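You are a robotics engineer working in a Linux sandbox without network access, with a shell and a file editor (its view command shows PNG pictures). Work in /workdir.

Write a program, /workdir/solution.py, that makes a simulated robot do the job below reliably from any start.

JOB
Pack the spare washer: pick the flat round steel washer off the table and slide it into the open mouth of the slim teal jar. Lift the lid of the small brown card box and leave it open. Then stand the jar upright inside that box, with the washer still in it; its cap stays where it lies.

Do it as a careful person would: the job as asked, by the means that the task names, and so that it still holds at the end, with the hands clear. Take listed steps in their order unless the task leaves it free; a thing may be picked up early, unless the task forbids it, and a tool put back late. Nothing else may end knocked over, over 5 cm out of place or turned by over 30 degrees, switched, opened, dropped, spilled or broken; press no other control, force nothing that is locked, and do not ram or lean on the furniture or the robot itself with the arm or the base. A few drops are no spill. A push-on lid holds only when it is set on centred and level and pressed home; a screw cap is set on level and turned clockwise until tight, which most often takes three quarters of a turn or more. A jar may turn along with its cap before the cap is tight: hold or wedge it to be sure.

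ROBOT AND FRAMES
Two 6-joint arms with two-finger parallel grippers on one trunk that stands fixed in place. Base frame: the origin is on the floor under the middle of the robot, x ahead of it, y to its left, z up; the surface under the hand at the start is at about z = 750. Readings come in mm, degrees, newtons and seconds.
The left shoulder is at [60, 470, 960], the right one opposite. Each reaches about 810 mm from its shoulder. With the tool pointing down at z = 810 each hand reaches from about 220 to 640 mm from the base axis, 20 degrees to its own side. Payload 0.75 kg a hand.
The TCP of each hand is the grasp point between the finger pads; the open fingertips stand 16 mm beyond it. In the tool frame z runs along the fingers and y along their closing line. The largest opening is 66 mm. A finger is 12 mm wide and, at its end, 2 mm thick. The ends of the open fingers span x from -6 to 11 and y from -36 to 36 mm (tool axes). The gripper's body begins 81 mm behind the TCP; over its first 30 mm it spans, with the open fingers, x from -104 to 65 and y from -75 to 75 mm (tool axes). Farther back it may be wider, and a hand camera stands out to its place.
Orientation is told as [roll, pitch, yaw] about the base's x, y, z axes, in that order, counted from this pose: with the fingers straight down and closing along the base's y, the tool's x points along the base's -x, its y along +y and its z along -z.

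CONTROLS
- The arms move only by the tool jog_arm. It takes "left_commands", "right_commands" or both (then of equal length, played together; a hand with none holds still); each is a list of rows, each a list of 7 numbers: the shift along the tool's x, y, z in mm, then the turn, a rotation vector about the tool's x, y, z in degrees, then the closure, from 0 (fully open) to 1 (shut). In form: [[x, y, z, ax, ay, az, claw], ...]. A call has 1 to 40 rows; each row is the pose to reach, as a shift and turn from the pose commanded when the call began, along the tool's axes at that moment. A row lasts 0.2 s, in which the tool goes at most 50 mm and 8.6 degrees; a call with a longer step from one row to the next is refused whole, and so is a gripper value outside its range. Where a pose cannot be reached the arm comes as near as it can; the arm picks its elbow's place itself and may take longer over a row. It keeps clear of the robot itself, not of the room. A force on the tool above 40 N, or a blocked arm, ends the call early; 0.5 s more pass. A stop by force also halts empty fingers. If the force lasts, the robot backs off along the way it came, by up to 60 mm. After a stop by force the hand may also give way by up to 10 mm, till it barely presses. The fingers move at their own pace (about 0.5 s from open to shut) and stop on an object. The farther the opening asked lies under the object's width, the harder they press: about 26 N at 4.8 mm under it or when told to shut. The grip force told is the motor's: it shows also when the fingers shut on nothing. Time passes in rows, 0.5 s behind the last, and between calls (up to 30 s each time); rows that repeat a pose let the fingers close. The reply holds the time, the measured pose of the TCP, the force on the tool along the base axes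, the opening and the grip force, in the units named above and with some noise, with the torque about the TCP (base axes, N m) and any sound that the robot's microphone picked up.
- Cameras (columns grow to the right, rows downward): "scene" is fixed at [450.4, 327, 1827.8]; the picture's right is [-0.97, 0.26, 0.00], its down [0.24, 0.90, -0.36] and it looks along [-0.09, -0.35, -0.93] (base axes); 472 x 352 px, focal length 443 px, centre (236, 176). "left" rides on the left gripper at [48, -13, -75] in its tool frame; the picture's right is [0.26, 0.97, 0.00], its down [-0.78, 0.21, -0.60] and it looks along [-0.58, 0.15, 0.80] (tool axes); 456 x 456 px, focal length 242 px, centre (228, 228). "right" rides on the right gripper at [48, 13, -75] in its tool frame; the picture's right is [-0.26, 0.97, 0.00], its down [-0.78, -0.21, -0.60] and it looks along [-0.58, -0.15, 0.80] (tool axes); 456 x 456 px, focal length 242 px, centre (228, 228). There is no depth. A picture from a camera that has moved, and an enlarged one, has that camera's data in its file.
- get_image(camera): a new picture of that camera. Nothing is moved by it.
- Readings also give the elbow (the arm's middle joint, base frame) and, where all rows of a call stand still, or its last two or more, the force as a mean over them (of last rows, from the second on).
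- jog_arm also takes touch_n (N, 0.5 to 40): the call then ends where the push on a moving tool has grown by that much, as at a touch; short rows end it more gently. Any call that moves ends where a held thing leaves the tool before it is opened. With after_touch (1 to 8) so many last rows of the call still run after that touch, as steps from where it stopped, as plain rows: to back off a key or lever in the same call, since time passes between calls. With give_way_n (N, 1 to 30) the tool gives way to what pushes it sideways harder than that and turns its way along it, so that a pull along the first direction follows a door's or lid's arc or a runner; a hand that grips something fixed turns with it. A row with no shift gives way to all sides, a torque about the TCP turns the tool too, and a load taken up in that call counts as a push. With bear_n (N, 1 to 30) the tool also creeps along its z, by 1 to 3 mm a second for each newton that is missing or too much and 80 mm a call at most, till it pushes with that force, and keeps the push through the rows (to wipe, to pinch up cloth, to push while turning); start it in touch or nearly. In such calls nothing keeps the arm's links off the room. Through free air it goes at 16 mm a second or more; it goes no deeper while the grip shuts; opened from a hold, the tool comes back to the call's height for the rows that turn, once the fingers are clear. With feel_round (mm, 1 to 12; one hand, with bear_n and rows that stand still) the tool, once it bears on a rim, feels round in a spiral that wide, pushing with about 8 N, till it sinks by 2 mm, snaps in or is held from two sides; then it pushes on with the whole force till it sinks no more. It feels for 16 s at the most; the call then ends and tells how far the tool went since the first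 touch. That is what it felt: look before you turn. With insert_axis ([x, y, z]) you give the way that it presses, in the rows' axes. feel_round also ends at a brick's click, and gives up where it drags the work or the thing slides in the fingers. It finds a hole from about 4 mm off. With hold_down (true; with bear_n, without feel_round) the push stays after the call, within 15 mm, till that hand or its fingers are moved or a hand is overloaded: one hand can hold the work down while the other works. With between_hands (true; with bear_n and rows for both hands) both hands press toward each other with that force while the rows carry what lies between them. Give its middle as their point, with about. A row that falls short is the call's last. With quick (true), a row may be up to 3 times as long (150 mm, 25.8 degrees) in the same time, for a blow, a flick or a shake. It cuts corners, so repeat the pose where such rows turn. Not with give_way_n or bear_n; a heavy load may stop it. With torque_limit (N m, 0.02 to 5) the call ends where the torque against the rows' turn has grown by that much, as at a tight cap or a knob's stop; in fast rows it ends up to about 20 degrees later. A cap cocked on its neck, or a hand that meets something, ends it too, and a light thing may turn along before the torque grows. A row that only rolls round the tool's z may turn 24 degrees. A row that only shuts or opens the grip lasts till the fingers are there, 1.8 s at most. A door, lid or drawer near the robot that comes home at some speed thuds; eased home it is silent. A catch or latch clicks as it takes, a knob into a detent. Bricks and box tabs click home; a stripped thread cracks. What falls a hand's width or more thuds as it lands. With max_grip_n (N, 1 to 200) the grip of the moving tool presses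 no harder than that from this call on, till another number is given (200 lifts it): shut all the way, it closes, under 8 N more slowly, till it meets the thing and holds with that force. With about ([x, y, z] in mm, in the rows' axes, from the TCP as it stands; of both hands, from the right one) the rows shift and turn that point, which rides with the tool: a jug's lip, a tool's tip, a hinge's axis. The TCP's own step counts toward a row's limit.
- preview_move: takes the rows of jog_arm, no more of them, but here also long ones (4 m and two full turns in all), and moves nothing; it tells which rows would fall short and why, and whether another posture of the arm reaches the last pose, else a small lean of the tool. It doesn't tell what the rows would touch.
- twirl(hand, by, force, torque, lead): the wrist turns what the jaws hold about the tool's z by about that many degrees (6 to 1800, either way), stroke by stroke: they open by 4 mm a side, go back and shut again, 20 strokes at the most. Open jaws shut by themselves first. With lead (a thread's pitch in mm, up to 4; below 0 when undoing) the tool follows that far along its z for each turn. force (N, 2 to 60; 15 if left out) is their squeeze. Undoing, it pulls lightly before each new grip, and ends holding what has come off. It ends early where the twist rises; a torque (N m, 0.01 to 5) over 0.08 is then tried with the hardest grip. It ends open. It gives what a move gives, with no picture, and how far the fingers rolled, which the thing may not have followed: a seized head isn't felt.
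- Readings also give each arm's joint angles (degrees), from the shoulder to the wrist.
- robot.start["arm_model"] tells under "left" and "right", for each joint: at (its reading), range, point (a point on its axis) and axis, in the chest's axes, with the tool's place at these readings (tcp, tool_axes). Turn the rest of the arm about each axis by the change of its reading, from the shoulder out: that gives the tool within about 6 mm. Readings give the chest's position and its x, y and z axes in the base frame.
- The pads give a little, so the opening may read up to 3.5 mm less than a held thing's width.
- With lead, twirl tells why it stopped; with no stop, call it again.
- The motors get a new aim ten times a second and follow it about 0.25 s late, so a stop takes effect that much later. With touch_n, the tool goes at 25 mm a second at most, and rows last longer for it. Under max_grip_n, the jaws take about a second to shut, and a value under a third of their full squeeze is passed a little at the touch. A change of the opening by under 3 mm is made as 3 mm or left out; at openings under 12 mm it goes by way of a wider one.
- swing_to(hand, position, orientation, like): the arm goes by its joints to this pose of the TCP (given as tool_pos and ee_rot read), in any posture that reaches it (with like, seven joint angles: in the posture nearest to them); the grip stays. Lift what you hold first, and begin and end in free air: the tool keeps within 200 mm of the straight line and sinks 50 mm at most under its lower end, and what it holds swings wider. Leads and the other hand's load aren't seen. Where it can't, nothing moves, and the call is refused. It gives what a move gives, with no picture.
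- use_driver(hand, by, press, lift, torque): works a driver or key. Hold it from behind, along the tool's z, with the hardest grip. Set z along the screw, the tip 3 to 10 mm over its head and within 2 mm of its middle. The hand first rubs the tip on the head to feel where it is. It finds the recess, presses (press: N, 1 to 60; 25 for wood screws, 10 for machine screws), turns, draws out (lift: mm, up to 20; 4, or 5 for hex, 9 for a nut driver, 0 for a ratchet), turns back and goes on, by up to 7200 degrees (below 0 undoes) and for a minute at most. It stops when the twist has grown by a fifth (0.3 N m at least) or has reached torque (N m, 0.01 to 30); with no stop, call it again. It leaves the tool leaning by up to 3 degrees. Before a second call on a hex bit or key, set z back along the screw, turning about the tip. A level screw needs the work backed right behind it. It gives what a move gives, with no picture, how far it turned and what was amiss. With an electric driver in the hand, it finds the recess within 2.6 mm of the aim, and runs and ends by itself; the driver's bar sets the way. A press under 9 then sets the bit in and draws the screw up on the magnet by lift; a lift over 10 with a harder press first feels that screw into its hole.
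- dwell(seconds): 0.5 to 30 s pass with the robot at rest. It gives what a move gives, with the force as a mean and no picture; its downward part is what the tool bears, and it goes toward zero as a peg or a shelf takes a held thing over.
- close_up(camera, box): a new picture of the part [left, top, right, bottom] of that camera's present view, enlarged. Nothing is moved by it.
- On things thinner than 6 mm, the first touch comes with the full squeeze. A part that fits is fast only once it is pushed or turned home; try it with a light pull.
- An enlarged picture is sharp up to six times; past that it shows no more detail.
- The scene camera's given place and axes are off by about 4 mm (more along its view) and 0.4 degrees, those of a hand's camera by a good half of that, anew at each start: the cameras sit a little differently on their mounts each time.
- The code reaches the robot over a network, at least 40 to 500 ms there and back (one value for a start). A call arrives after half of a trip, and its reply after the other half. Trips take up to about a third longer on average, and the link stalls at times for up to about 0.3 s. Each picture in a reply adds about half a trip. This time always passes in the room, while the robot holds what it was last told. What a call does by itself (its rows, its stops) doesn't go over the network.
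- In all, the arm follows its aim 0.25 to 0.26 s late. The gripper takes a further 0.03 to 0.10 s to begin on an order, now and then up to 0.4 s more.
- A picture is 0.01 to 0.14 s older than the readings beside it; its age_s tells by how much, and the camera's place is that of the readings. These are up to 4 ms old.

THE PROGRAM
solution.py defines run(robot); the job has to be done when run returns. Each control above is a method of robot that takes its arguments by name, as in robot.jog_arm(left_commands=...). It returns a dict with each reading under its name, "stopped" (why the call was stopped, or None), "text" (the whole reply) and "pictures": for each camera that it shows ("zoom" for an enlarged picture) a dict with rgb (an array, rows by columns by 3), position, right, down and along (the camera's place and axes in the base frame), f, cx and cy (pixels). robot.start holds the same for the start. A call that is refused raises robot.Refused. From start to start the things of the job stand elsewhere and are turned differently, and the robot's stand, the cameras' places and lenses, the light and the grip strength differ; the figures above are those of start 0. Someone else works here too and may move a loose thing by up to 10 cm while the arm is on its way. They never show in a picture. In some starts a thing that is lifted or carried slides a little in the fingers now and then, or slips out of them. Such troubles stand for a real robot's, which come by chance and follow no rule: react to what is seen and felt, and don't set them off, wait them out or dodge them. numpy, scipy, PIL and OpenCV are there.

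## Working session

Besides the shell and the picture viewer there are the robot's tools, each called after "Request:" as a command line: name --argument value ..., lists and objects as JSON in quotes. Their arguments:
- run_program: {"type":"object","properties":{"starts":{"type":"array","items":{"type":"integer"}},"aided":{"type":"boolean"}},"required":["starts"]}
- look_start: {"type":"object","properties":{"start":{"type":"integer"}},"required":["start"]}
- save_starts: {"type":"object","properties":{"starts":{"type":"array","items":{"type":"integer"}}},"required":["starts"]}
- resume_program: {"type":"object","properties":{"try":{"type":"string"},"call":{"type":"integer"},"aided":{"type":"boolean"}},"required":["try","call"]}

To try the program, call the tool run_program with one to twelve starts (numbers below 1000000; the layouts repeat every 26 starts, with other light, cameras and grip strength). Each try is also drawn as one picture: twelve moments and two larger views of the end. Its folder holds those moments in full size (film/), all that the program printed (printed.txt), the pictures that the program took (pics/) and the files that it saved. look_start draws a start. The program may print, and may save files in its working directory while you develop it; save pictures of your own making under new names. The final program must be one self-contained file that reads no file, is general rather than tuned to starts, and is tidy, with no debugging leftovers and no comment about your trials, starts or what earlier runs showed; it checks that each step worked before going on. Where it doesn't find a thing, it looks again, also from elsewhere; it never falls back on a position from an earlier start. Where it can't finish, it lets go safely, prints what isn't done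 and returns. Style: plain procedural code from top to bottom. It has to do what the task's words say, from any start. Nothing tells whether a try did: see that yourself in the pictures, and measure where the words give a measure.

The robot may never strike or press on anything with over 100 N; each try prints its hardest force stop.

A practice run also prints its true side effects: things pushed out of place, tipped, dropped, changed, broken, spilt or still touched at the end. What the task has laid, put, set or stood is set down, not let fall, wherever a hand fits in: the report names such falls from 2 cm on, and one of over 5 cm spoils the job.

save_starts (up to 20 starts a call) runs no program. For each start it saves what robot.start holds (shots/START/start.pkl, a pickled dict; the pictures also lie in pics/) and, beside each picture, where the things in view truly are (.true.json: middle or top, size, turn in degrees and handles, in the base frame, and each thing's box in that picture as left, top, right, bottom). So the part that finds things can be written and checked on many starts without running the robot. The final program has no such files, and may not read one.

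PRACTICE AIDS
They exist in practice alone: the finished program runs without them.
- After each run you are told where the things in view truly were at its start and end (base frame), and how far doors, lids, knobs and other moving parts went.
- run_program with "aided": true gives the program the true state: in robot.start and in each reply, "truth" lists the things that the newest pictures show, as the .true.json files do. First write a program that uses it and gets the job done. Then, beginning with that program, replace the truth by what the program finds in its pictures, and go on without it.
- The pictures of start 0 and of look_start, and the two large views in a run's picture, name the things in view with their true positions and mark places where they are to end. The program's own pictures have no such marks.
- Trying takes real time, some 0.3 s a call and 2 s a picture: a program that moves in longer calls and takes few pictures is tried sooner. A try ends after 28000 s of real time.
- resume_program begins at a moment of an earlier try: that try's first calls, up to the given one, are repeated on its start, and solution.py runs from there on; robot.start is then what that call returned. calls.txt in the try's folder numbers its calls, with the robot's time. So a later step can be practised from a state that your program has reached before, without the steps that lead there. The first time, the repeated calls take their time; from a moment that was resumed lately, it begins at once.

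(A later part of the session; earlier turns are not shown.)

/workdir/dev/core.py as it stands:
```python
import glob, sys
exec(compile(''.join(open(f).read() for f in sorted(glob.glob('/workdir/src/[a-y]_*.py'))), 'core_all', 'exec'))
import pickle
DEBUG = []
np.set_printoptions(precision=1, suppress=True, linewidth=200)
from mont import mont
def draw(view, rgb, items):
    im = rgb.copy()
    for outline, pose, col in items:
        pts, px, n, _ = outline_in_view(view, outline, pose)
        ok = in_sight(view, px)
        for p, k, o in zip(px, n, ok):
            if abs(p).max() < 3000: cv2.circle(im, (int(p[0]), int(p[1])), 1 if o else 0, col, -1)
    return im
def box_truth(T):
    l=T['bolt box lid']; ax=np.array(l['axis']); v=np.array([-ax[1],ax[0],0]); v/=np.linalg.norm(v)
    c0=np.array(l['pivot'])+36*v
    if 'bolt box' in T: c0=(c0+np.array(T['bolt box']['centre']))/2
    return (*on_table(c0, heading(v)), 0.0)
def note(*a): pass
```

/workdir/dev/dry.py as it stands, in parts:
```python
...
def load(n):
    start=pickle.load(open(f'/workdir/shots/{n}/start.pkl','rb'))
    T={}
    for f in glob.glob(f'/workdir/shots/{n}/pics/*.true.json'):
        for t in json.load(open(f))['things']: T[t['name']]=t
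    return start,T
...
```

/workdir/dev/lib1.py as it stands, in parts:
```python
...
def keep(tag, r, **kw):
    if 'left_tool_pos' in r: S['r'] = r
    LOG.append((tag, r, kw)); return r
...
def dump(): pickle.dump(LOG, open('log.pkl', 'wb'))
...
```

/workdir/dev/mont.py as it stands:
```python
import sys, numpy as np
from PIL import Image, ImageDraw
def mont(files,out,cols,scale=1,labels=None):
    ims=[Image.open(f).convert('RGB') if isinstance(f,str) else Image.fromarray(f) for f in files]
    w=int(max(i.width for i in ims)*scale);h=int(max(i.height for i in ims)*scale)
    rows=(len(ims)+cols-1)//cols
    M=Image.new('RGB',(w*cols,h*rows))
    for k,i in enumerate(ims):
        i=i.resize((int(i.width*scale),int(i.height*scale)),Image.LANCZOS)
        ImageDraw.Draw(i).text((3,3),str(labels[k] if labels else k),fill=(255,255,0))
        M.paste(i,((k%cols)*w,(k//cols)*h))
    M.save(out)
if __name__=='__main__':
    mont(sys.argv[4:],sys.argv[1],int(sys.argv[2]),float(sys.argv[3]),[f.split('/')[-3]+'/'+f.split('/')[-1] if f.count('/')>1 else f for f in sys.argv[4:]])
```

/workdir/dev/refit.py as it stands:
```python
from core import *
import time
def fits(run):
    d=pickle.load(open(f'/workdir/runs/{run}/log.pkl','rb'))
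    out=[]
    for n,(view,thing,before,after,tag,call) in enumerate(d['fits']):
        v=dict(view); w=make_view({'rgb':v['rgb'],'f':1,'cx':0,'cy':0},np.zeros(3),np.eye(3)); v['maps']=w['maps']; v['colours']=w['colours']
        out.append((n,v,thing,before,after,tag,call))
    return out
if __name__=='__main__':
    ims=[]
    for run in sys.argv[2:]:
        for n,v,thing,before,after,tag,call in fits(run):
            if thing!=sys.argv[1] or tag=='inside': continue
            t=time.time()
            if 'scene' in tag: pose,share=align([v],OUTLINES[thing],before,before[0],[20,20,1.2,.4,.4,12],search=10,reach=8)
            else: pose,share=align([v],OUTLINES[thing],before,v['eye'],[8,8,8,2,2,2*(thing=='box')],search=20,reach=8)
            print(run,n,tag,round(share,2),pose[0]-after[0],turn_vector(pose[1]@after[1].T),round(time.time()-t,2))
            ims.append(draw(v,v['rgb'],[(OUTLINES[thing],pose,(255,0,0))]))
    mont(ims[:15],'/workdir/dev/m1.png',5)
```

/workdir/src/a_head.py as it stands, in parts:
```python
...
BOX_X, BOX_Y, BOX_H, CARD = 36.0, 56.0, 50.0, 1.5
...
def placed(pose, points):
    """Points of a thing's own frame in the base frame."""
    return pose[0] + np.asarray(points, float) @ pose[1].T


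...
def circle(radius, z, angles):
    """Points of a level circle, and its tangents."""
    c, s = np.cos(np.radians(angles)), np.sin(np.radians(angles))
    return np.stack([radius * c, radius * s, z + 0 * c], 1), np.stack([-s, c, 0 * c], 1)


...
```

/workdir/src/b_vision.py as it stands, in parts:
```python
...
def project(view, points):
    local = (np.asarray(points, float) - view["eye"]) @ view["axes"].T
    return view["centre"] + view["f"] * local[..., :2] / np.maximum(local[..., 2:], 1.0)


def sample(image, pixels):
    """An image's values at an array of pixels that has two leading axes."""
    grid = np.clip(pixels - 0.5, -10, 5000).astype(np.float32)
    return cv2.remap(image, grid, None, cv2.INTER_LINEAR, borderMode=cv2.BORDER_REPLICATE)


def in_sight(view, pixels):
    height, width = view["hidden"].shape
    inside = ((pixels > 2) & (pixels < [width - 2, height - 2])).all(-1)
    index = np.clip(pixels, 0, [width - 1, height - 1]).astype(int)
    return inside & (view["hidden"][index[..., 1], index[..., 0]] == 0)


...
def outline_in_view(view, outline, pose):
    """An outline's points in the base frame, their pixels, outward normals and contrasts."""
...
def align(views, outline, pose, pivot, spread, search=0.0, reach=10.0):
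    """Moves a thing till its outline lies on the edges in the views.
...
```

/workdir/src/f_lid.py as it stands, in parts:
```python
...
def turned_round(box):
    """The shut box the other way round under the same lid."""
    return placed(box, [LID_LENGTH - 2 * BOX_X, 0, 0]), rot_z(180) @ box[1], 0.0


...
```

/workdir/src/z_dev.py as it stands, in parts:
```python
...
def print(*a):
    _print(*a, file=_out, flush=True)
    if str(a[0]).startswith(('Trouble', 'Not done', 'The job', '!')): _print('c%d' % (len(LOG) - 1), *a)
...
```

View /workdir/dev/m1.png

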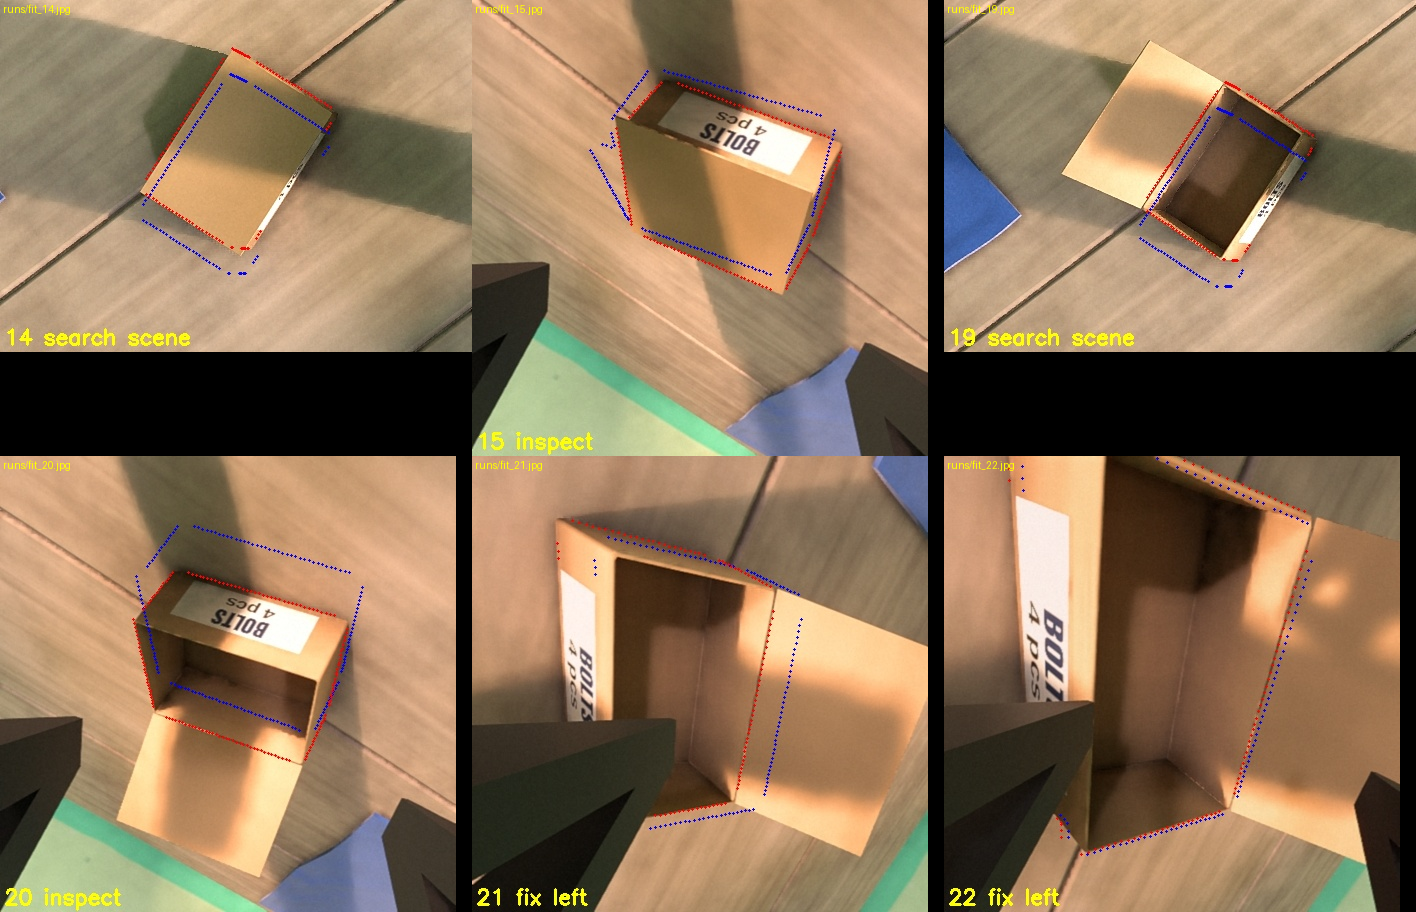

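View /workdir/dev/m2.png

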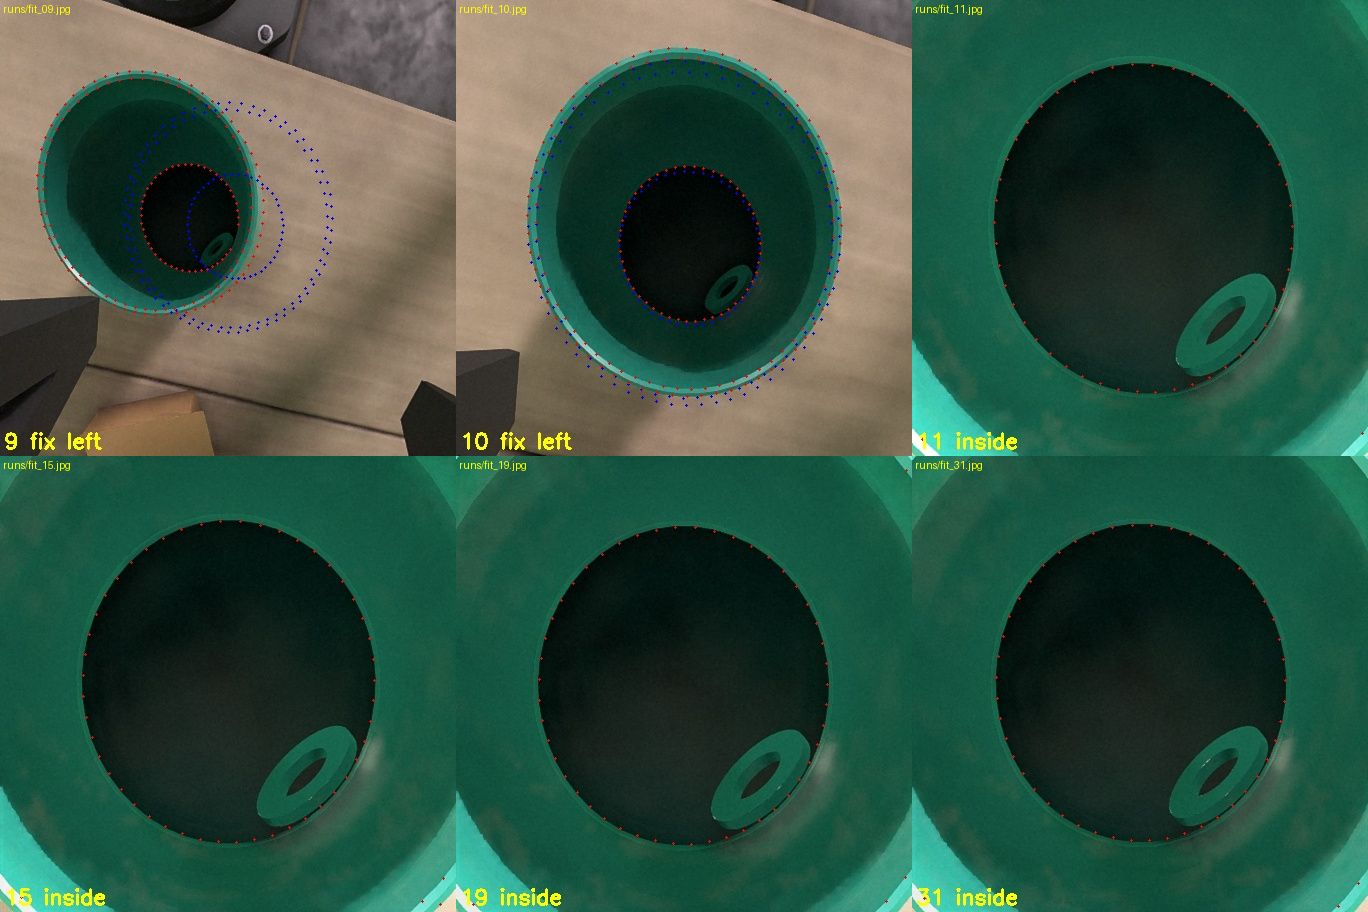

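```bash
cd /workdir/dev; cat > t_insp2.py <<'EOF'
from core import *
from refit import fits
def true_lid(D, call):
    for _,_,r in D['log'][:call+1][::-1]:
        for t in r.get('truth') or []:
            if t['name']=='bolt box lid': return t['now']
for run in sorted(glob.glob('/workdir/runs/02[0-3]*')+glob.glob('/workdir/runs/030*')):
    D=pickle.load(open(run+'/log.pkl','rb')); k=0
    for n,v,thing,before,after,tag,call in fits(run.split('/')[-1]):
        if tag!='inspect': continue
        k+=1
        if k>4: break
        tcp=v['eye']+80*v['axes'][2]
        box=before
        G=[(*box[:2], a) for a in range(0,130,15)]+[turned_round(box)]
        F=[align([v], box_outline, g, tcp, [20, 20, 20, 3, 3, 5, 10 * (g[2] > 0)], search=45, reach=9) for g in G]
        N=[in_sight(v,outline_in_view(v,box_outline,f[0])[1]).sum() for f in F]
        S=[(2*f[1]-1)*n_ for f,n_ in zip(F,N)]
        b=int(np.argmax(S)); t=true_lid(D,call)
        print(run[-11:], n, 'true',t,'got',F[b][0][2], '***' if abs(t-F[b][0][2])>8 else '', ' '.join('%.0f:%.2f/%d'%(f[0][2],f[1],s) for f,s in zip(F,S)),flush=True)
EOF
python3 t_insp2.py
```

```text
021_start30 2 true -0.0 got 0.0  0:0.99/153 0:0.98/151 28:0.56/19 44:0.55/17 60:0.55/16 74:0.55/17 89:0.56/19 104:0.68/58 120:0.57/26 0:0.75/75
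021_start30 7 true 123.6 got 125.2  -0:0.73/70 -1:0.71/65 30:0.56/19 45:0.56/18 60:0.56/21 75:0.57/23 90:0.58/26 110:0.76/92 125:0.95/174 0:0.92/128
021_start34 2 true -0.0 got 0.0  0:1.00/157 1:0.99/155 34:0.62/41 46:0.57/24 60:0.56/20 82:0.65/50 83:0.65/50 106:0.70/64 118:0.57/25 0:0.75/78
021_start34 7 true 119.6 got 119.1  -0:0.69/58 20:0.62/38 21:0.62/38 39:0.62/38 74:0.66/55 76:0.65/50 78:0.65/50 106:0.72/76 119:0.99/182 -0:0.88/116
021_start37 2 true -0.0 got -0.0  -0:1.00/157 -0:0.99/153 28:0.57/22 44:0.56/18 60:0.55/18 75:0.55/18 90:0.56/19 106:0.69/60 120:0.52/8 0:0.72/67
021_start37 7 true -0.0 got 0.0  0:1.00/157 0:1.00/157 27:0.56/20 44:0.56/18 59:0.55/18 75:0.56/20 90:0.56/20 105:0.66/51 121:0.52/5 0:0.69/58
021_start37 12 true 122.4 got 122.3  -0:0.73/70 -1:0.73/70 30:0.56/19 45:0.55/18 61:0.57/22 75:0.57/22 90:0.59/27 106:0.76/91 122:0.98/186 0:0.93/132
021_start38 2 true -0.0 got 0.6  0:0.96/143 1:0.97/147 28:0.57/22 44:0.55/17 59:0.54/15 75:0.54/13 92:0.55/15 104:0.54/13 121:0.50/0 0:0.73/71
021_start38 7 true 121.7 got 121.6  -0:0.73/70 -1:0.73/70 30:0.57/23 45:0.57/23 60:0.58/26 75:0.59/30 90:0.61/38 107:0.73/84 122:0.99/196 0:0.97/144
021_start40 2 true -0.0 got 0.2  0:0.98/152 0:0.99/154 16:0.57/22 40:0.47/-8 57:0.48/-5 74:0.47/-11 90:0.53/8 110:0.70/62 123:0.52/9 0:0.73/70
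021_start40 8 true 31.1 got 31.0  0:0.55/16 31:0.98/154 31:0.98/152 31:0.98/154 32:0.98/154 90:0.75/79 92:0.78/93 95:0.79/94 119:0.52/8 -0:0.59/28
021_start40 13 true 124.6 got 124.8  -0:0.65/46 4:0.64/44 29:0.50/-1 43:0.48/-6 59:0.48/-8 75:0.47/-10 89:0.50/-1 118:0.72/81 125:0.99/196 0:0.89/118
021_start45 2 true -0.0 got 0.0  0:1.00/124 1:0.99/123 29:0.62/37 45:0.63/54 54:0.53/14 73:0.45/-18 90:0.43/-23 105:0.43/-23 120:0.43/-23 -0:0.54/12
021_start45 7 true 118.7 got 118.5  -0:0.90/100 -0:0.90/98 28:0.61/33 45:0.62/40 56:0.55/22 77:0.50/0 118:0.99/171 119:0.98/169 119:0.98/169 -0:0.76/81
022_start52 19 true -0.0 got 0.0  0:1.00/154 2:0.99/152 29:0.74/88 46:0.58/37 60:0.57/34 98:0.55/21 100:0.56/25 102:0.57/27 124:0.57/27 0:0.75/76
022_start52 24 true 122.4 got 119.3  -0:0.79/90 -2:0.78/85 30:0.63/47 45:0.54/18 71:0.51/5 81:0.58/33 119:0.99/200 121:0.99/200 122:0.99/200 -0:0.73/70
022_start53 19 true -0.0 got 1.7  0:0.98/148 2:1.00/154 28:0.72/76 41:0.61/53 60:0.57/34 75:0.31/-78 90:0.31/-78 105:0.31/-78 120:0.31/-78 0:0.74/74
022_start53 24 true 123.5 got 121.7  -0:0.77/84 -2:0.77/82 30:0.62/44 48:0.51/3 71:0.45/-19 101:0.74/100 95:0.44/-23 122:1.00/206 123:1.00/206 -0:0.76/81
022_start54 14 true -0.0 got 0.0  0:1.00/157 1:1.00/157 28:0.56/20 44:0.54/15 60:0.53/11 76:0.53/10 91:0.48/-8 105:0.50/-1 120:0.50/0 -0:0.70/49
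022_start54 19 true 119.7 got 119.1  -0:0.61/34 -0:0.61/32 30:0.48/-6 46:0.49/-1 58:0.50/0 75:0.48/-7 88:0.54/13 113:0.74/83 119:0.93/153 0:0.85/108
022_start56 14 true -0.0 got 0.3  0:0.98/151 0:0.99/153 28:0.57/22 44:0.55/17 60:0.55/17 74:0.55/17 92:0.56/20 104:0.69/61 120:0.57/26 0:0.76/79
022_start56 19 true 122.4 got 122.5  -0:0.71/64 -1:0.71/66 30:0.56/19 45:0.56/18 60:0.56/20 75:0.57/23 90:0.58/26 110:0.75/89 122:0.99/186 0:0.92/130
022_start57 14 true -0.0 got 0.0  0:0.99/153 1:0.98/151 27:0.55/16 44:0.53/11 60:0.53/8 75:0.52/8 90:0.53/10 105:0.53/10 121:0.48/-6 0:0.73/71
022_start57 19 true 119.4 got 118.8  -0:0.61/34 13:0.52/8 44:0.52/7 47:0.49/-3 57:0.49/-3 80:0.51/2 89:0.51/2 109:0.69/67 119:0.90/146 -0:0.79/90
022_start59 16 true -0.0 got 0.0  0:1.00/154 1:1.00/154 29:0.74/89 45:0.74/118 60:0.58/41 71:0.51/5 79:0.52/9 105:0.52/8 120:0.52/5 -0:0.76/83
022_start59 21 true 121.6 got 120.1  0:0.85/108 15:0.26/-79 27:0.68/68 48:0.58/41 68:0.34/-63 79:0.47/-10 120:1.00/203 121:1.00/203 121:1.00/203 0:0.24/-83
022_start60 14 true -0.0 got 0.8  0:0.99/153 1:0.99/155 20:0.59/29 38:0.62/38 63:0.57/21 82:0.65/51 83:0.62/39 104:0.69/61 119:0.53/11 0:0.76/79
022_start60 19 true 123.7 got 123.0  -0:0.70/62 17:0.60/33 33:0.61/37 34:0.61/37 82:0.67/55 82:0.67/57 84:0.66/53 110:0.75/88 123:0.99/175 -0:0.92/130
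022_start61 16 true -0.0 got 0.0  0:1.00/154 0:1.00/154 30:0.32/-65 44:0.60/49 60:0.25/-123 75:0.29/-86 90:0.30/-78 105:0.30/-79 120:0.30/-81 0:0.75/76
022_start61 21 true 120.3 got 120.6  -0:0.92/128 0:0.92/128 25:0.74/86 48:0.32/-89 64:0.38/-50 80:0.49/-4 95:0.39/-42 121:1.00/202 121:1.00/202 -0:0.54/10
022_start63 14 true -0.0 got 0.0  0:1.00/157 1:1.00/157 28:0.56/20 44:0.56/18 59:0.55/18 75:0.56/18 90:0.56/20 102:0.69/61 122:0.51/2 0:0.76/79
022_start63 19 true 121.9 got 121.9  -0:0.72/68 -1:0.73/70 32:0.56/20 45:0.55/18 60:0.56/18 75:0.57/22 90:0.58/26 106:0.76/90 122:0.99/187 0:0.94/136
022_start65 14 true -0.0 got 1.3  0:0.97/145 1:1.00/154 29:0.70/73 45:0.72/107 60:0.56/29 75:0.49/-3 90:0.49/-3 105:0.49/-3 120:0.50/-1 0:0.71/66
022_start65 19 true 117.7 got 116.1  0:0.86/109 4:0.85/108 28:0.71/79 56:0.50/1 81:0.66/64 101:0.77/112 116:0.98/198 117:0.98/196 118:0.98/196 -0:0.50/0
022_start66 26 true -0.0 got 0.1  0:0.97/148 0:0.97/150 22:0.47/-10 41:0.54/13 60:0.55/16 75:0.55/17 90:0.56/20 110:0.73/71 122:0.59/33 0:0.72/67
022_start66 32 true 28.1 got 28.0  0:0.56/20 28:0.98/152 28:0.98/154 28:0.97/151 58:0.75/80 90:0.75/81 92:0.78/89 105:0.59/27 120:0.52/6 -0:0.51/1
022_start66 37 true 124.4 got 124.7  -0:0.65/46 11:0.53/10 27:0.49/-2 44:0.47/-10 59:0.47/-10 73:0.47/-8 89:0.47/-9 116:0.68/62 125:0.97/185 0:0.87/112
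022_start67 20 true -0.0 got 0.0  0:0.72/68 0:0.60/30 26:0.59/31 44:0.54/13 60:0.54/13 75:0.28/-73 90:0.28/-71 106:0.69/60 123:0.75/96 0:0.99/150
022_start67 25 true -0.0 got 0.0  0:0.71/66 -1:0.44/-18 14:0.37/-42 44:0.55/18 61:0.28/-74 74:0.55/16 89:0.55/17 108:0.70/64 122:0.75/94 0:0.97/144
022_start67 38 true -0.0 got 0.0  0:0.75/76 9:0.62/38 4:0.38/-37 44:0.54/14 60:0.28/-74 75:0.28/-74 90:0.28/-74 106:0.69/60 120:0.72/83 0:1.00/154
022_start67 44 true 122.3 got 122.4  0:0.68/56 0:0.68/56 49:0.57/24 52:0.58/28 64:0.59/30 71:0.60/33 90:0.57/24 110:0.76/92 122:0.98/182 0:0.90/124
023_start52 2 true -0.0 got 0.0  0:1.00/154 1:0.99/150 29:0.71/76 45:0.57/34 60:0.57/34 97:0.56/25 98:0.55/21 99:0.57/29 127:0.58/31 0:0.75/76
023_start52 7 true 122.3 got 121.2  -0:0.78/86 -1:0.79/89 30:0.64/49 45:0.53/15 72:0.51/3 81:0.57/27 120:0.98/198 121:0.99/200 122:0.99/200 -0:0.73/70
023_start52 12 true 122.3 got 120.3  -0:0.76/79 -2:0.80/90 30:0.64/52 47:0.54/18 71:0.50/0 80:0.56/23 120:1.00/206 122:1.00/204 122:1.00/204 -0:0.73/70
023_start52 20 true 122.3 got 121.4  -0:0.82/98 -1:0.85/105 29:0.67/61 51:0.57/34 67:0.56/25 100:0.87/151 104:0.89/160 121:1.00/206 122:1.00/206 -0:0.38/-36
023_start57 2 true -0.0 got 0.7  0:0.97/149 1:0.98/151 27:0.55/18 44:0.54/12 60:0.53/11 75:0.53/10 90:0.53/10 105:0.52/7 120:0.48/-6 0:0.72/67
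023_start57 7 true 119.5 got 119.1  -0:0.68/56 11:0.54/13 30:0.51/4 45:0.51/3 60:0.52/8 75:0.53/10 90:0.56/21 109:0.68/69 119:0.95/178 0:0.88/117
030_start55 15 true -0.0 got 1.7  0:0.88/117 2:0.96/142 28:0.71/74 45:0.72/105 63:0.50/-1 69:0.50/-1 90:0.48/-7 105:0.48/-7 120:0.48/-7 -0:0.76/83
030_start55 20 true 119.3 got 112.4  -0:0.97/144 -0:0.96/142 30:0.72/81 37:0.75/93 60:0.54/18 87:0.61/45 111:0.84/141 112:0.86/147 113:0.85/143 -0:0.50/0
030_start55 26 true 121.3 got -0.0 *** -0:0.98/148 -0:0.98/148 29:0.72/81 42:0.54/18 60:0.55/25 87:0.60/41 112:0.84/139 114:0.84/139 114:0.84/141 -0:0.54/10
030_start55 29 true 121.3 got 117.0  -0:0.95/140 -0:0.95/140 30:0.69/71 41:0.64/68 55:0.55/22 86:0.50/1 102:0.38/-50 116:0.82/132 117:0.85/143 -0:0.76/83
030_start58 41 true -0.0 got 1.1  0:0.95/138 1:0.98/148 29:0.68/63 45:0.72/108 60:0.56/30 75:0.49/-3 90:0.49/-3 105:0.49/-3 120:0.49/-3 0:0.70/62
030_start58 46 true 122.0 got 122.3  0:0.95/140 1:0.97/145 25:0.68/62 45:0.62/56 61:0.57/27 85:0.48/-9 122:1.00/206 123:0.99/202 123:0.99/202 -0:0.76/81
030_start62 18 true -0.0 got 2.0  0:0.99/150 2:0.99/152 24:0.72/79 45:0.57/34 56:0.60/49 73:0.50/0 91:0.33/-69 103:0.31/-78 120:0.34/-66 0:0.75/78
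030_start62 23 true 122.4 got 122.0  0:0.86/108 1:0.83/102 22:0.67/60 43:0.64/66 68:0.62/47 89:0.64/56 93:0.64/56 121:0.97/192 122:0.98/196 -0:0.73/74
030_start64 14 true -0.0 got 0.0  0:0.98/151 1:0.97/149 27:0.56/19 44:0.55/16 59:0.54/13 73:0.55/16 87:0.55/16 103:0.47/-12 120:0.51/1 0:0.75/78
030_start64 19 true 120.3 got 120.2  -0:0.72/68 -1:0.73/70 30:0.57/23 45:0.57/23 60:0.58/26 75:0.59/30 90:0.61/39 112:0.75/94 120:0.98/190 0:0.95/138
030_start66 18 true -0.0 got -0.1  -0:0.97/148 -0:0.97/150 22:0.49/-3 42:0.54/12 61:0.56/20 74:0.56/20 89:0.56/19 109:0.75/76 122:0.64/48 0:0.73/71
030_start66 23 true 29.4 got 30.1  0:0.59/28 30:1.00/166 30:1.00/166 30:1.00/166 49:0.61/35 65:0.54/11 90:0.65/48 92:0.70/65 116:0.52/8 0:0.60/29
030_start66 28 true 123.7 got 124.2  -0:0.62/37 -1:0.63/40 27:0.48/-6 42:0.48/-4 60:0.48/-6 73:0.46/-13 90:0.44/-18 105:0.55/14 124:0.99/194 0:0.88/114
030_start67 14 true -0.0 got 2.0  0:0.98/148 2:0.99/151 28:0.76/92 44:0.59/42 60:0.56/29 81:0.31/-80 94:0.31/-80 107:0.31/-78 118:0.32/-75 0:0.71/66
030_start67 19 true 122.0 got 122.4  -0:0.91/125 1:0.90/122 24:0.77/95 50:0.29/-101 65:0.32/-73 79:0.48/-9 97:0.35/-61 122:0.97/194 123:0.97/194 0:0.75/79
030_start68 15 true -0.0 got 0.7  0:0.97/146 1:0.99/152 28:0.72/78 46:0.57/32 60:0.57/32 75:0.49/-3 90:0.49/-3 106:0.50/-1 120:0.50/-1 0:0.73/70
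030_start68 21 true 123.7 got 123.5  0:0.44/-18 12:0.31/-60 31:0.36/-50 45:0.29/-101 59:0.31/-93 87:0.51/5 87:0.52/7 88:0.55/19 124:0.78/116 -0:0.74/73
030_start69 15 true -0.0 got 0.9  0:0.97/144 1:0.98/148 28:0.72/78 45:0.67/84 60:0.55/25 75:0.48/-9 90:0.30/-81 105:0.32/-67 115:0.19/-123 0:0.71/66
030_start69 20 true 122.3 got 122.5  0:0.93/132 1:0.92/129 25:0.67/62 45:0.61/54 56:0.62/58 83:0.46/-17 122:0.97/194 122:0.98/198 122:0.99/200 -0:0.73/72
030_start70 14 true -0.0 got 0.0  0:1.00/154 2:0.99/153 28:0.72/77 45:0.57/32 60:0.57/32 75:0.49/-3 90:0.51/2 105:0.53/9 120:0.53/10 0:0.75/76
030_start70 19 true 120.4 got 119.7  0:0.88/116 2:0.86/113 27:0.72/81 48:0.61/54 64:0.57/29 106:0.87/151 120:1.00/206 120:1.00/206 121:1.00/206 -0:0.75/79
030_start71 18 true -0.0 got 0.0  0:1.00/125 1:0.98/121 28:0.64/40 45:0.62/40 57:0.53/11 70:0.44/-21 85:0.43/-25 105:0.42/-28 120:0.42/-28 0:0.72/68
030_start71 23 true 121.3 got 121.2  0:0.87/90 1:0.86/91 28:0.58/23 45:0.55/17 60:0.50/0 76:0.50/0 121:0.97/163 121:0.97/165 122:0.97/163 -0:0.75/76
030_start72 14 true -0.0 got 2.2  0:0.97/145 2:1.00/154 18:0.79/98 45:0.57/32 60:0.57/29 70:0.50/0 90:0.49/-3 105:0.49/-3 121:0.50/-1 -0:0.77/86
030_start72 19 true 123.5 got 122.9  0:0.85/106 1:0.84/105 30:0.69/80 44:0.42/-36 69:0.61/43 83:0.62/47 104:0.77/112 122:0.89/160 123:0.89/162 0:0.64/43
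```

```bash
cd /workdir/dev; cat > t_in.py <<'EOF'
from core import *
from refit import fits
ims=[];keep=[]
for run in sorted(glob.glob('/workdir/runs/*')):
    try: F=fits(run.split('/')[-1])
    except Exception as e: continue
    k=0
    for n,v,thing,before,after,tag,call in F:
        if tag!='inside': continue
        k+=1
        if k>2: break
        im=v['rgb'].copy(); cv2.putText(im,run[-11:]+' %d'%n,(4,440),0,1.2,(255,255,0),2); ims.append(cv2.resize(im,(150,150),interpolation=cv2.INTER_AREA)); keep.append((run[-11:],n,{k:x for k,x in v.items()},after))
print(len(ims)); pickle.dump(keep,open('inside.pkl','wb'))
mont(ims,'/workdir/dev/m1.png',10)
EOF
python3 t_in.py
```

```text
32
```

```bash
cd /workdir/dev; cat > t_dark.py <<'EOF'
from core import *
from refit import fits
def true_lid(D, call):
    for _,_,r in D['log'][:call+1][::-1]:
        for t in r.get('truth') or []:
            if t['name']=='bolt box lid': return t['now']
rows=[]
for run in sorted(glob.glob('/workdir/runs/02[0-3]*')+glob.glob('/workdir/runs/030*')):
    D=pickle.load(open(run+'/log.pkl','rb')); k=0
    for n,v,thing,before,after,tag,call in fits(run.split('/')[-1]):
        if thing!='box' or tag not in('inspect','search scene'): continue
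        k+=1
        if k>8: break
        t=true_lid(D,call)
        if t is None: continue
        top=[[[x,y,BOX_H] for y in range(-48,49,4)] for x in range(-28,29,4)]
        m=sample(v['maps'],project(v,placed(after,top))).reshape(-1,3)
        ring=sample(v['maps'],project(v,placed(after,circle(110,0,np.arange(0,360,5.))[0])[None]))[0]
        wood=np.percentile(ring[:,0],70)
        L=np.percentile(m[:,0],[10,25,50,90])
        rows.append((tag,t,run[-11:],n,L-wood,np.percentile(m[:,1],[10,50,90])-np.median(ring[:,1])))
np.set_printoptions(precision=2)
for r in sorted(rows,key=lambda r:(r[0],r[1]>10,r[4][1])): print(*r)
EOF
python3 t_dark.py | awk '{print}' > dark.txt; wc -l dark.txt; grep "^inspect" dark.txt | awk 'NR<=8 || (NR>28 && NR<60)'; echo; grep "^search" dark.txt | awk '$3<10' | head -12;  grep "^search" dark.txt | awk '$3>10' | tail -22; grep "^inspect" dark.txt | tail -14
```

```text
191 dark.txt
inspect -0.0 030_start55 15 [-0.64 -0.58 -0.52 -0.05] [0.21 0.25 0.35]
inspect -0.0 021_start37 2 [-0.56 -0.51 -0.4  -0.29] [0.28 0.3  0.32]
inspect -0.0 022_start63 14 [-0.6  -0.51 -0.22 -0.02] [0.26 0.28 0.31]
inspect -0.0 021_start40 2 [-0.54 -0.44 -0.18 -0.03] [0.25 0.27 0.31]
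inspect -0.0 030_start58 41 [-0.42 -0.41 -0.4  -0.35] [0.28 0.29 0.3 ]
inspect -0.0 022_start54 14 [-0.45 -0.4  -0.34 -0.06] [0.27 0.29 0.3 ]
inspect -0.0 030_start70 14 [-0.41 -0.39 -0.36 -0.17] [0.28 0.29 0.3 ]
inspect -0.0 022_start57 14 [-0.39 -0.38 -0.37 -0.29] [0.29 0.3  0.31]
inspect -0.0 030_start71 18 [-0.17 -0.06 -0.04  0.04] [0.28 0.29 0.3 ]
inspect -0.0 022_start59 16 [-0.09 -0.06 -0.03 -0.  ] [0.26 0.27 0.27]
inspect -0.0 022_start60 14 [-0.09 -0.05 -0.04 -0.02] [0.26 0.27 0.28]
inspect -0.0 021_start38 2 [-0.06 -0.04 -0.03  0.01] [0.26 0.26 0.27]
inspect -0.0 021_start45 2 [-0.09 -0.02 -0.01  0.02] [0.26 0.27 0.28]
inspect 121.3 030_start55 26 [-1.46 -1.24 -0.92 -0.45] [0.17 0.27 0.4 ]
inspect 119.3 030_start55 20 [-1.47 -1.22 -0.89 -0.38] [0.17 0.27 0.4 ]
inspect 122.0 030_start58 46 [-1.33 -1.15 -1.02 -0.62] [0.24 0.36 0.46]
inspect 119.5 023_start57 7 [-1.36 -1.11 -0.92 -0.74] [0.31 0.43 0.49]
inspect 120.3 022_start61 21 [-1.35 -1.11 -0.9  -0.68] [0.3  0.38 0.41]
inspect 120.4 030_start70 19 [-1.11 -1.01 -0.89 -0.6 ] [0.25 0.33 0.38]
inspect 123.5 022_start53 24 [-1.29 -0.94 -0.48 -0.22] [0.25 0.28 0.42]
inspect 122.3 030_start69 20 [-1.16 -0.89 -0.65 -0.28] [0.22 0.3  0.38]
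inspect 123.7 030_start68 21 [-1.14 -0.89 -0.48 -0.27] [0.23 0.27 0.5 ]
inspect 121.9 022_start63 19 [-1.04 -0.87 -0.44 -0.1 ] [0.22 0.26 0.36]
inspect 124.6 021_start40 13 [-0.99 -0.87 -0.65 -0.19] [0.25 0.33 0.42]
inspect 122.4 030_start62 23 [-1.   -0.86 -0.74 -0.52] [0.24 0.29 0.33]
inspect 122.3 023_start52 12 [-0.91 -0.78 -0.64 -0.43] [0.22 0.28 0.33]
inspect 122.4 021_start37 12 [-0.97 -0.77 -0.38 -0.12] [0.23 0.26 0.37]
inspect 119.4 022_start57 19 [-0.8  -0.75 -0.7  -0.19] [0.27 0.37 0.42]
inspect 122.4 022_start52 24 [-0.9  -0.75 -0.62 -0.44] [0.23 0.28 0.32]
inspect 122.3 023_start52 7 [-0.89 -0.75 -0.62 -0.42] [0.23 0.28 0.32]
inspect 119.7 022_start54 19 [-0.78 -0.74 -0.7  -0.14] [0.27 0.39 0.41]
inspect 123.6 021_start30 7 [-0.95 -0.73 -0.41 -0.13] [0.23 0.27 0.39]
inspect 123.7 022_start60 19 [-0.85 -0.73 -0.61 -0.43] [0.25 0.31 0.48]
inspect 123.7 030_start66 28 [-0.89 -0.7  -0.64 -0.23] [0.25 0.32 0.38]
inspect 124.4 022_start66 37 [-0.84 -0.7  -0.53 -0.22] [0.26 0.31 0.38]
inspect 122.4 022_start56 19 [-0.85 -0.7  -0.46 -0.24] [0.23 0.27 0.38]
inspect 121.7 021_start38 7 [-0.84 -0.66 -0.49 -0.25] [0.23 0.29 0.36]
inspect 120.3 030_start64 19 [-0.8  -0.64 -0.52 -0.27] [0.24 0.29 0.37]
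inspect 117.7 022_start65 19 [-0.98 -0.61 -0.27  0.04] [0.22 0.26 0.38]

search scene -0.0 030_start55 1 [-0.56 -0.47 -0.35 -0.01] [0.19 0.24 0.31]
search scene -0.0 030_start55 14 [-0.55 -0.46 -0.35 -0.01] [0.19 0.23 0.31]
search scene -0.0 022_start57 1 [-0.42 -0.4  -0.37 -0.34] [0.3  0.31 0.32]
search scene -0.0 023_start57 1 [-0.42 -0.4  -0.37 -0.34] [0.3  0.3  0.31]
search scene -0.0 022_start57 13 [-0.4  -0.38 -0.35 -0.32] [0.29 0.3  0.31]
search scene -0.0 022_start54 1 [-0.46 -0.38 -0.24 -0.1 ] [0.28 0.3  0.32]
search scene -0.0 022_start54 13 [-0.45 -0.36 -0.23 -0.09] [0.28 0.3  0.32]
search scene -0.0 030_start58 1 [-0.34 -0.33 -0.32 -0.23] [0.29 0.3  0.31]
search scene -0.0 030_start58 40 [-0.34 -0.33 -0.32 -0.23] [0.29 0.3  0.31]
search scene -0.0 030_start69 1 [-0.32 -0.3  -0.23 -0.07] [0.28 0.29 0.3 ]
search scene -0.0 030_start69 14 [-0.32 -0.3  -0.23 -0.06] [0.28 0.29 0.3 ]
search scene -0.0 022_start63 13 [-0.41 -0.29 -0.18 -0.04] [0.27 0.28 0.3 ]
search scene 122.3 030_start69 19 [-1.17 -0.98 -0.79 -0.42] [0.24 0.32 0.4 ]
search scene 119.4 022_start57 18 [-1.09 -0.98 -0.83 -0.62] [0.27 0.33 0.41]
search scene 122.3 030_start69 22 [-1.17 -0.97 -0.79 -0.41] [0.24 0.32 0.4 ]
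search scene 122.3 023_start52 17 [-1.09 -0.97 -0.84 -0.13] [0.26 0.44 0.5 ]
search scene 123.5 030_start72 18 [-1.09 -0.96 -0.76 -0.13] [0.25 0.39 0.46]
search scene 123.5 030_start72 21 [-1.1  -0.96 -0.75 -0.15] [0.26 0.39 0.46]
search scene 121.7 021_start38 6 [-1.14 -0.96 -0.75 -0.49] [0.25 0.31 0.4 ]
search scene 120.3 030_start64 18 [-1.17 -0.94 -0.74 -0.49] [0.24 0.3  0.42]
search scene 121.3 030_start71 25 [-1.15 -0.94 -0.75 -0.24] [0.25 0.35 0.49]
search scene 120.3 030_start64 21 [-1.17 -0.93 -0.73 -0.49] [0.25 0.3  0.42]
search scene 121.3 030_start71 22 [-1.14 -0.93 -0.75 -0.23] [0.25 0.35 0.49]
search scene 123.7 030_start68 20 [-1.22 -0.91 -0.45 -0.18] [0.25 0.29 0.51]
search scene 118.7 021_start45 6 [-1.1  -0.9  -0.35 -0.13] [0.26 0.3  0.48]
search scene 123.7 030_start68 23 [-1.22 -0.89 -0.45 -0.19] [0.25 0.28 0.52]
search scene 121.6 022_start59 20 [-1.07 -0.85 -0.41 -0.21] [0.25 0.3  0.44]
search scene 121.6 022_start59 23 [-1.05 -0.83 -0.41 -0.19] [0.24 0.29 0.44]
search scene 117.7 022_start65 26 [-0.94 -0.7  -0.41 -0.  ] [0.24 0.33 0.45]
search scene 117.7 022_start65 18 [-0.95 -0.7  -0.42  0.01] [0.24 0.33 0.45]
search scene 117.7 022_start65 21 [-0.93 -0.69 -0.41 -0.  ] [0.24 0.33 0.45]
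search scene 31.1 021_start40 7 [-1.52 -0.01 -0.    0.  ] [0.13 0.14 0.66]
search scene 28.1 022_start66 31 [0.01 0.02 0.03 0.04] [0.25 0.26 0.26]
search scene 29.4 030_start66 22 [0.03 0.04 0.05 0.06] [0.25 0.26 0.26]
inspect 124.4 022_start66 37 [-0.84 -0.7  -0.53 -0.22] [0.26 0.31 0.38]
inspect 122.4 022_start56 19 [-0.85 -0.7  -0.46 -0.24] [0.23 0.27 0.38]
inspect 121.7 021_start38 7 [-0.84 -0.66 -0.49 -0.25] [0.23 0.29 0.36]
inspect 120.3 030_start64 19 [-0.8  -0.64 -0.52 -0.27] [0.24 0.29 0.37]
inspect 117.7 022_start65 19 [-0.98 -0.61 -0.27  0.04] [0.22 0.26 0.38]
inspect 31.1 021_start40 8 [-0.64 -0.56 -0.22  0.03] [0.23 0.28 0.32]
inspect 121.3 030_start71 23 [-0.62 -0.51 -0.35 -0.16] [0.23 0.27 0.32]
inspect 122.0 030_start67 19 [-1.03 -0.48 -0.38 -0.23] [0.24 0.27 0.31]
inspect 121.6 022_start59 21 [-0.99 -0.44 -0.32 -0.18] [0.24 0.28 0.39]
inspect 119.6 021_start34 7 [-0.43 -0.39 -0.37 -0.06] [0.25 0.29 0.34]
inspect 123.5 030_start72 19 [-0.43 -0.36 -0.2   0.15] [0.22 0.25 0.3 ]
inspect 118.7 021_start45 7 [-0.55 -0.36 -0.24 -0.06] [0.26 0.27 0.32]
inspect 28.1 022_start66 32 [-0.42 -0.35 -0.1   0.02] [0.24 0.26 0.29]
inspect 29.4 030_start66 23 [-0.26 -0.22 -0.13  0.07] [0.23 0.26 0.28]
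```

View /workdir/dev/m1.png

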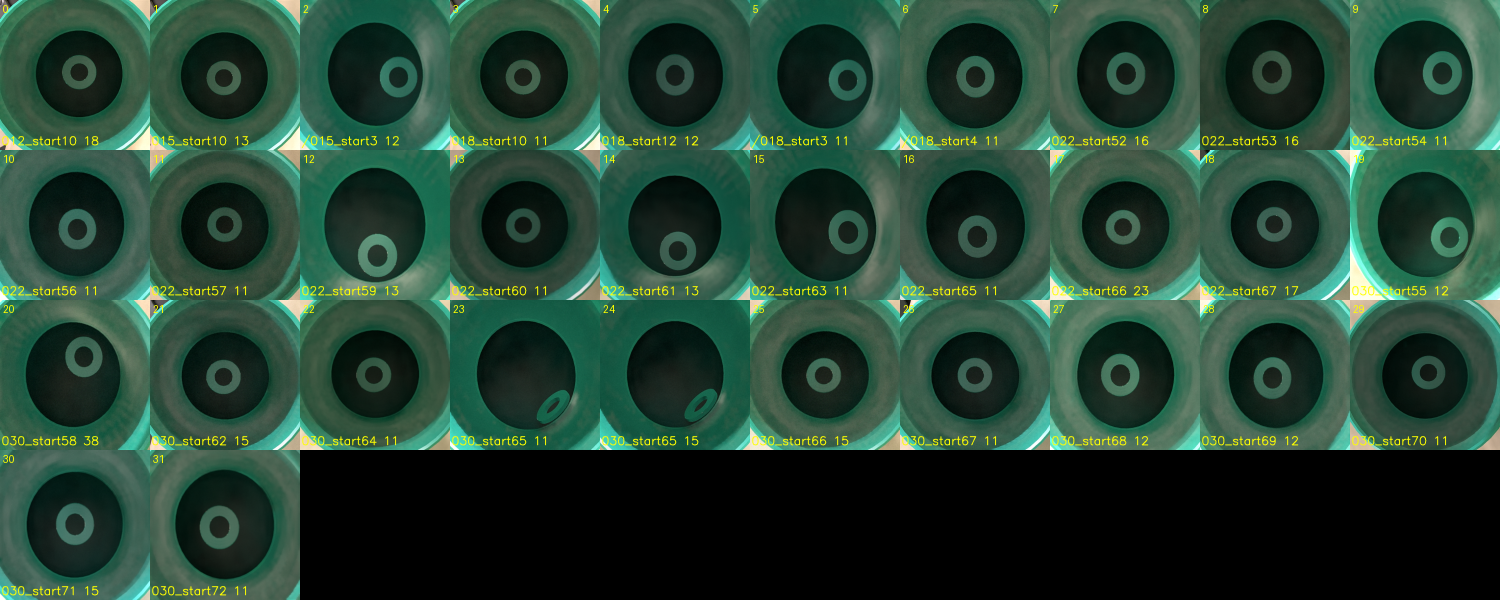

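```bash
cd /workdir/dev; cat > t_55.py <<'EOF'
from core import *
from refit import fits
ims=[]
for run,ns in (('030_start55',(19,26)),('030_start68',(20,21)),('030_start72',(18,19)),('022_start57',(18,19))):
  for n,v,thing,before,after,tag,call in fits(run):
    if n not in ns: continue
    tcp=v['eye']+80*v['axes'][2]
    g=(*before[:2],120.)
    if 'scene' in tag: p,s=align([v], box_outline, g, g[0], [20, 20, 1.2, .4, .4, 12, 8], search=30, reach=8)
    else: p,s=align([v], box_outline, g, tcp, [20, 20, 20, 3, 3, 5, 10], search=45, reach=9)
    print(run,n,p[2],s)
    ims.append(draw(v,v['rgb'],[(box_outline,p,(255,0,0))]))
    w=np.clip((v['maps'][...,1]-0.2)*400,0,255).astype(np.uint8); ims.append(np.dstack([w]*3))
    if n==26:
        for q in ((150,300),(100,300),(290,350),(310,350),(220,330),(200,400)): print(q,v['rgb'][q[1],q[0]],v['maps'][q[1],q[0]].round(2).tolist())
mont([cv2.resize(i,(380,380)) for i in ims],'/workdir/dev/m1.png',4)
EOF
python3 t_55.py
```

```text
030_start55 19 121.6 0.7085714285714285
030_start55 26 114.4 0.8446601941747572
(150, 300) [255 227 166] [5.400000095367432, 0.4099999964237213, -0.10999999940395355]
(100, 300) [170 140 104] [4.96999979019165, 0.46000000834465027, -0.18000000715255737]
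(290, 350) [155 127  97] [4.880000114440918, 0.4399999976158142, -0.1899999976158142]
(310, 350) [152 128  97] [4.880000114440918, 0.4099999964237213, -0.1599999964237213]
(220, 330) [171 126  85] [4.869999885559082, 0.6600000262260437, -0.30000001192092896]
(200, 400) [206 147  99] [5.019999980926514, 0.699999988079071, -0.33000001311302185]
030_start68 20 122.6 0.9028571428571428
030_start68 21 123.5 0.7815533980582524
030_start72 18 122.8 0.9314285714285714
030_start72 19 122.9 0.8932038834951457
022_start57 18 119.4 0.96
022_start57 19 118.8 0.9010989010989011
```

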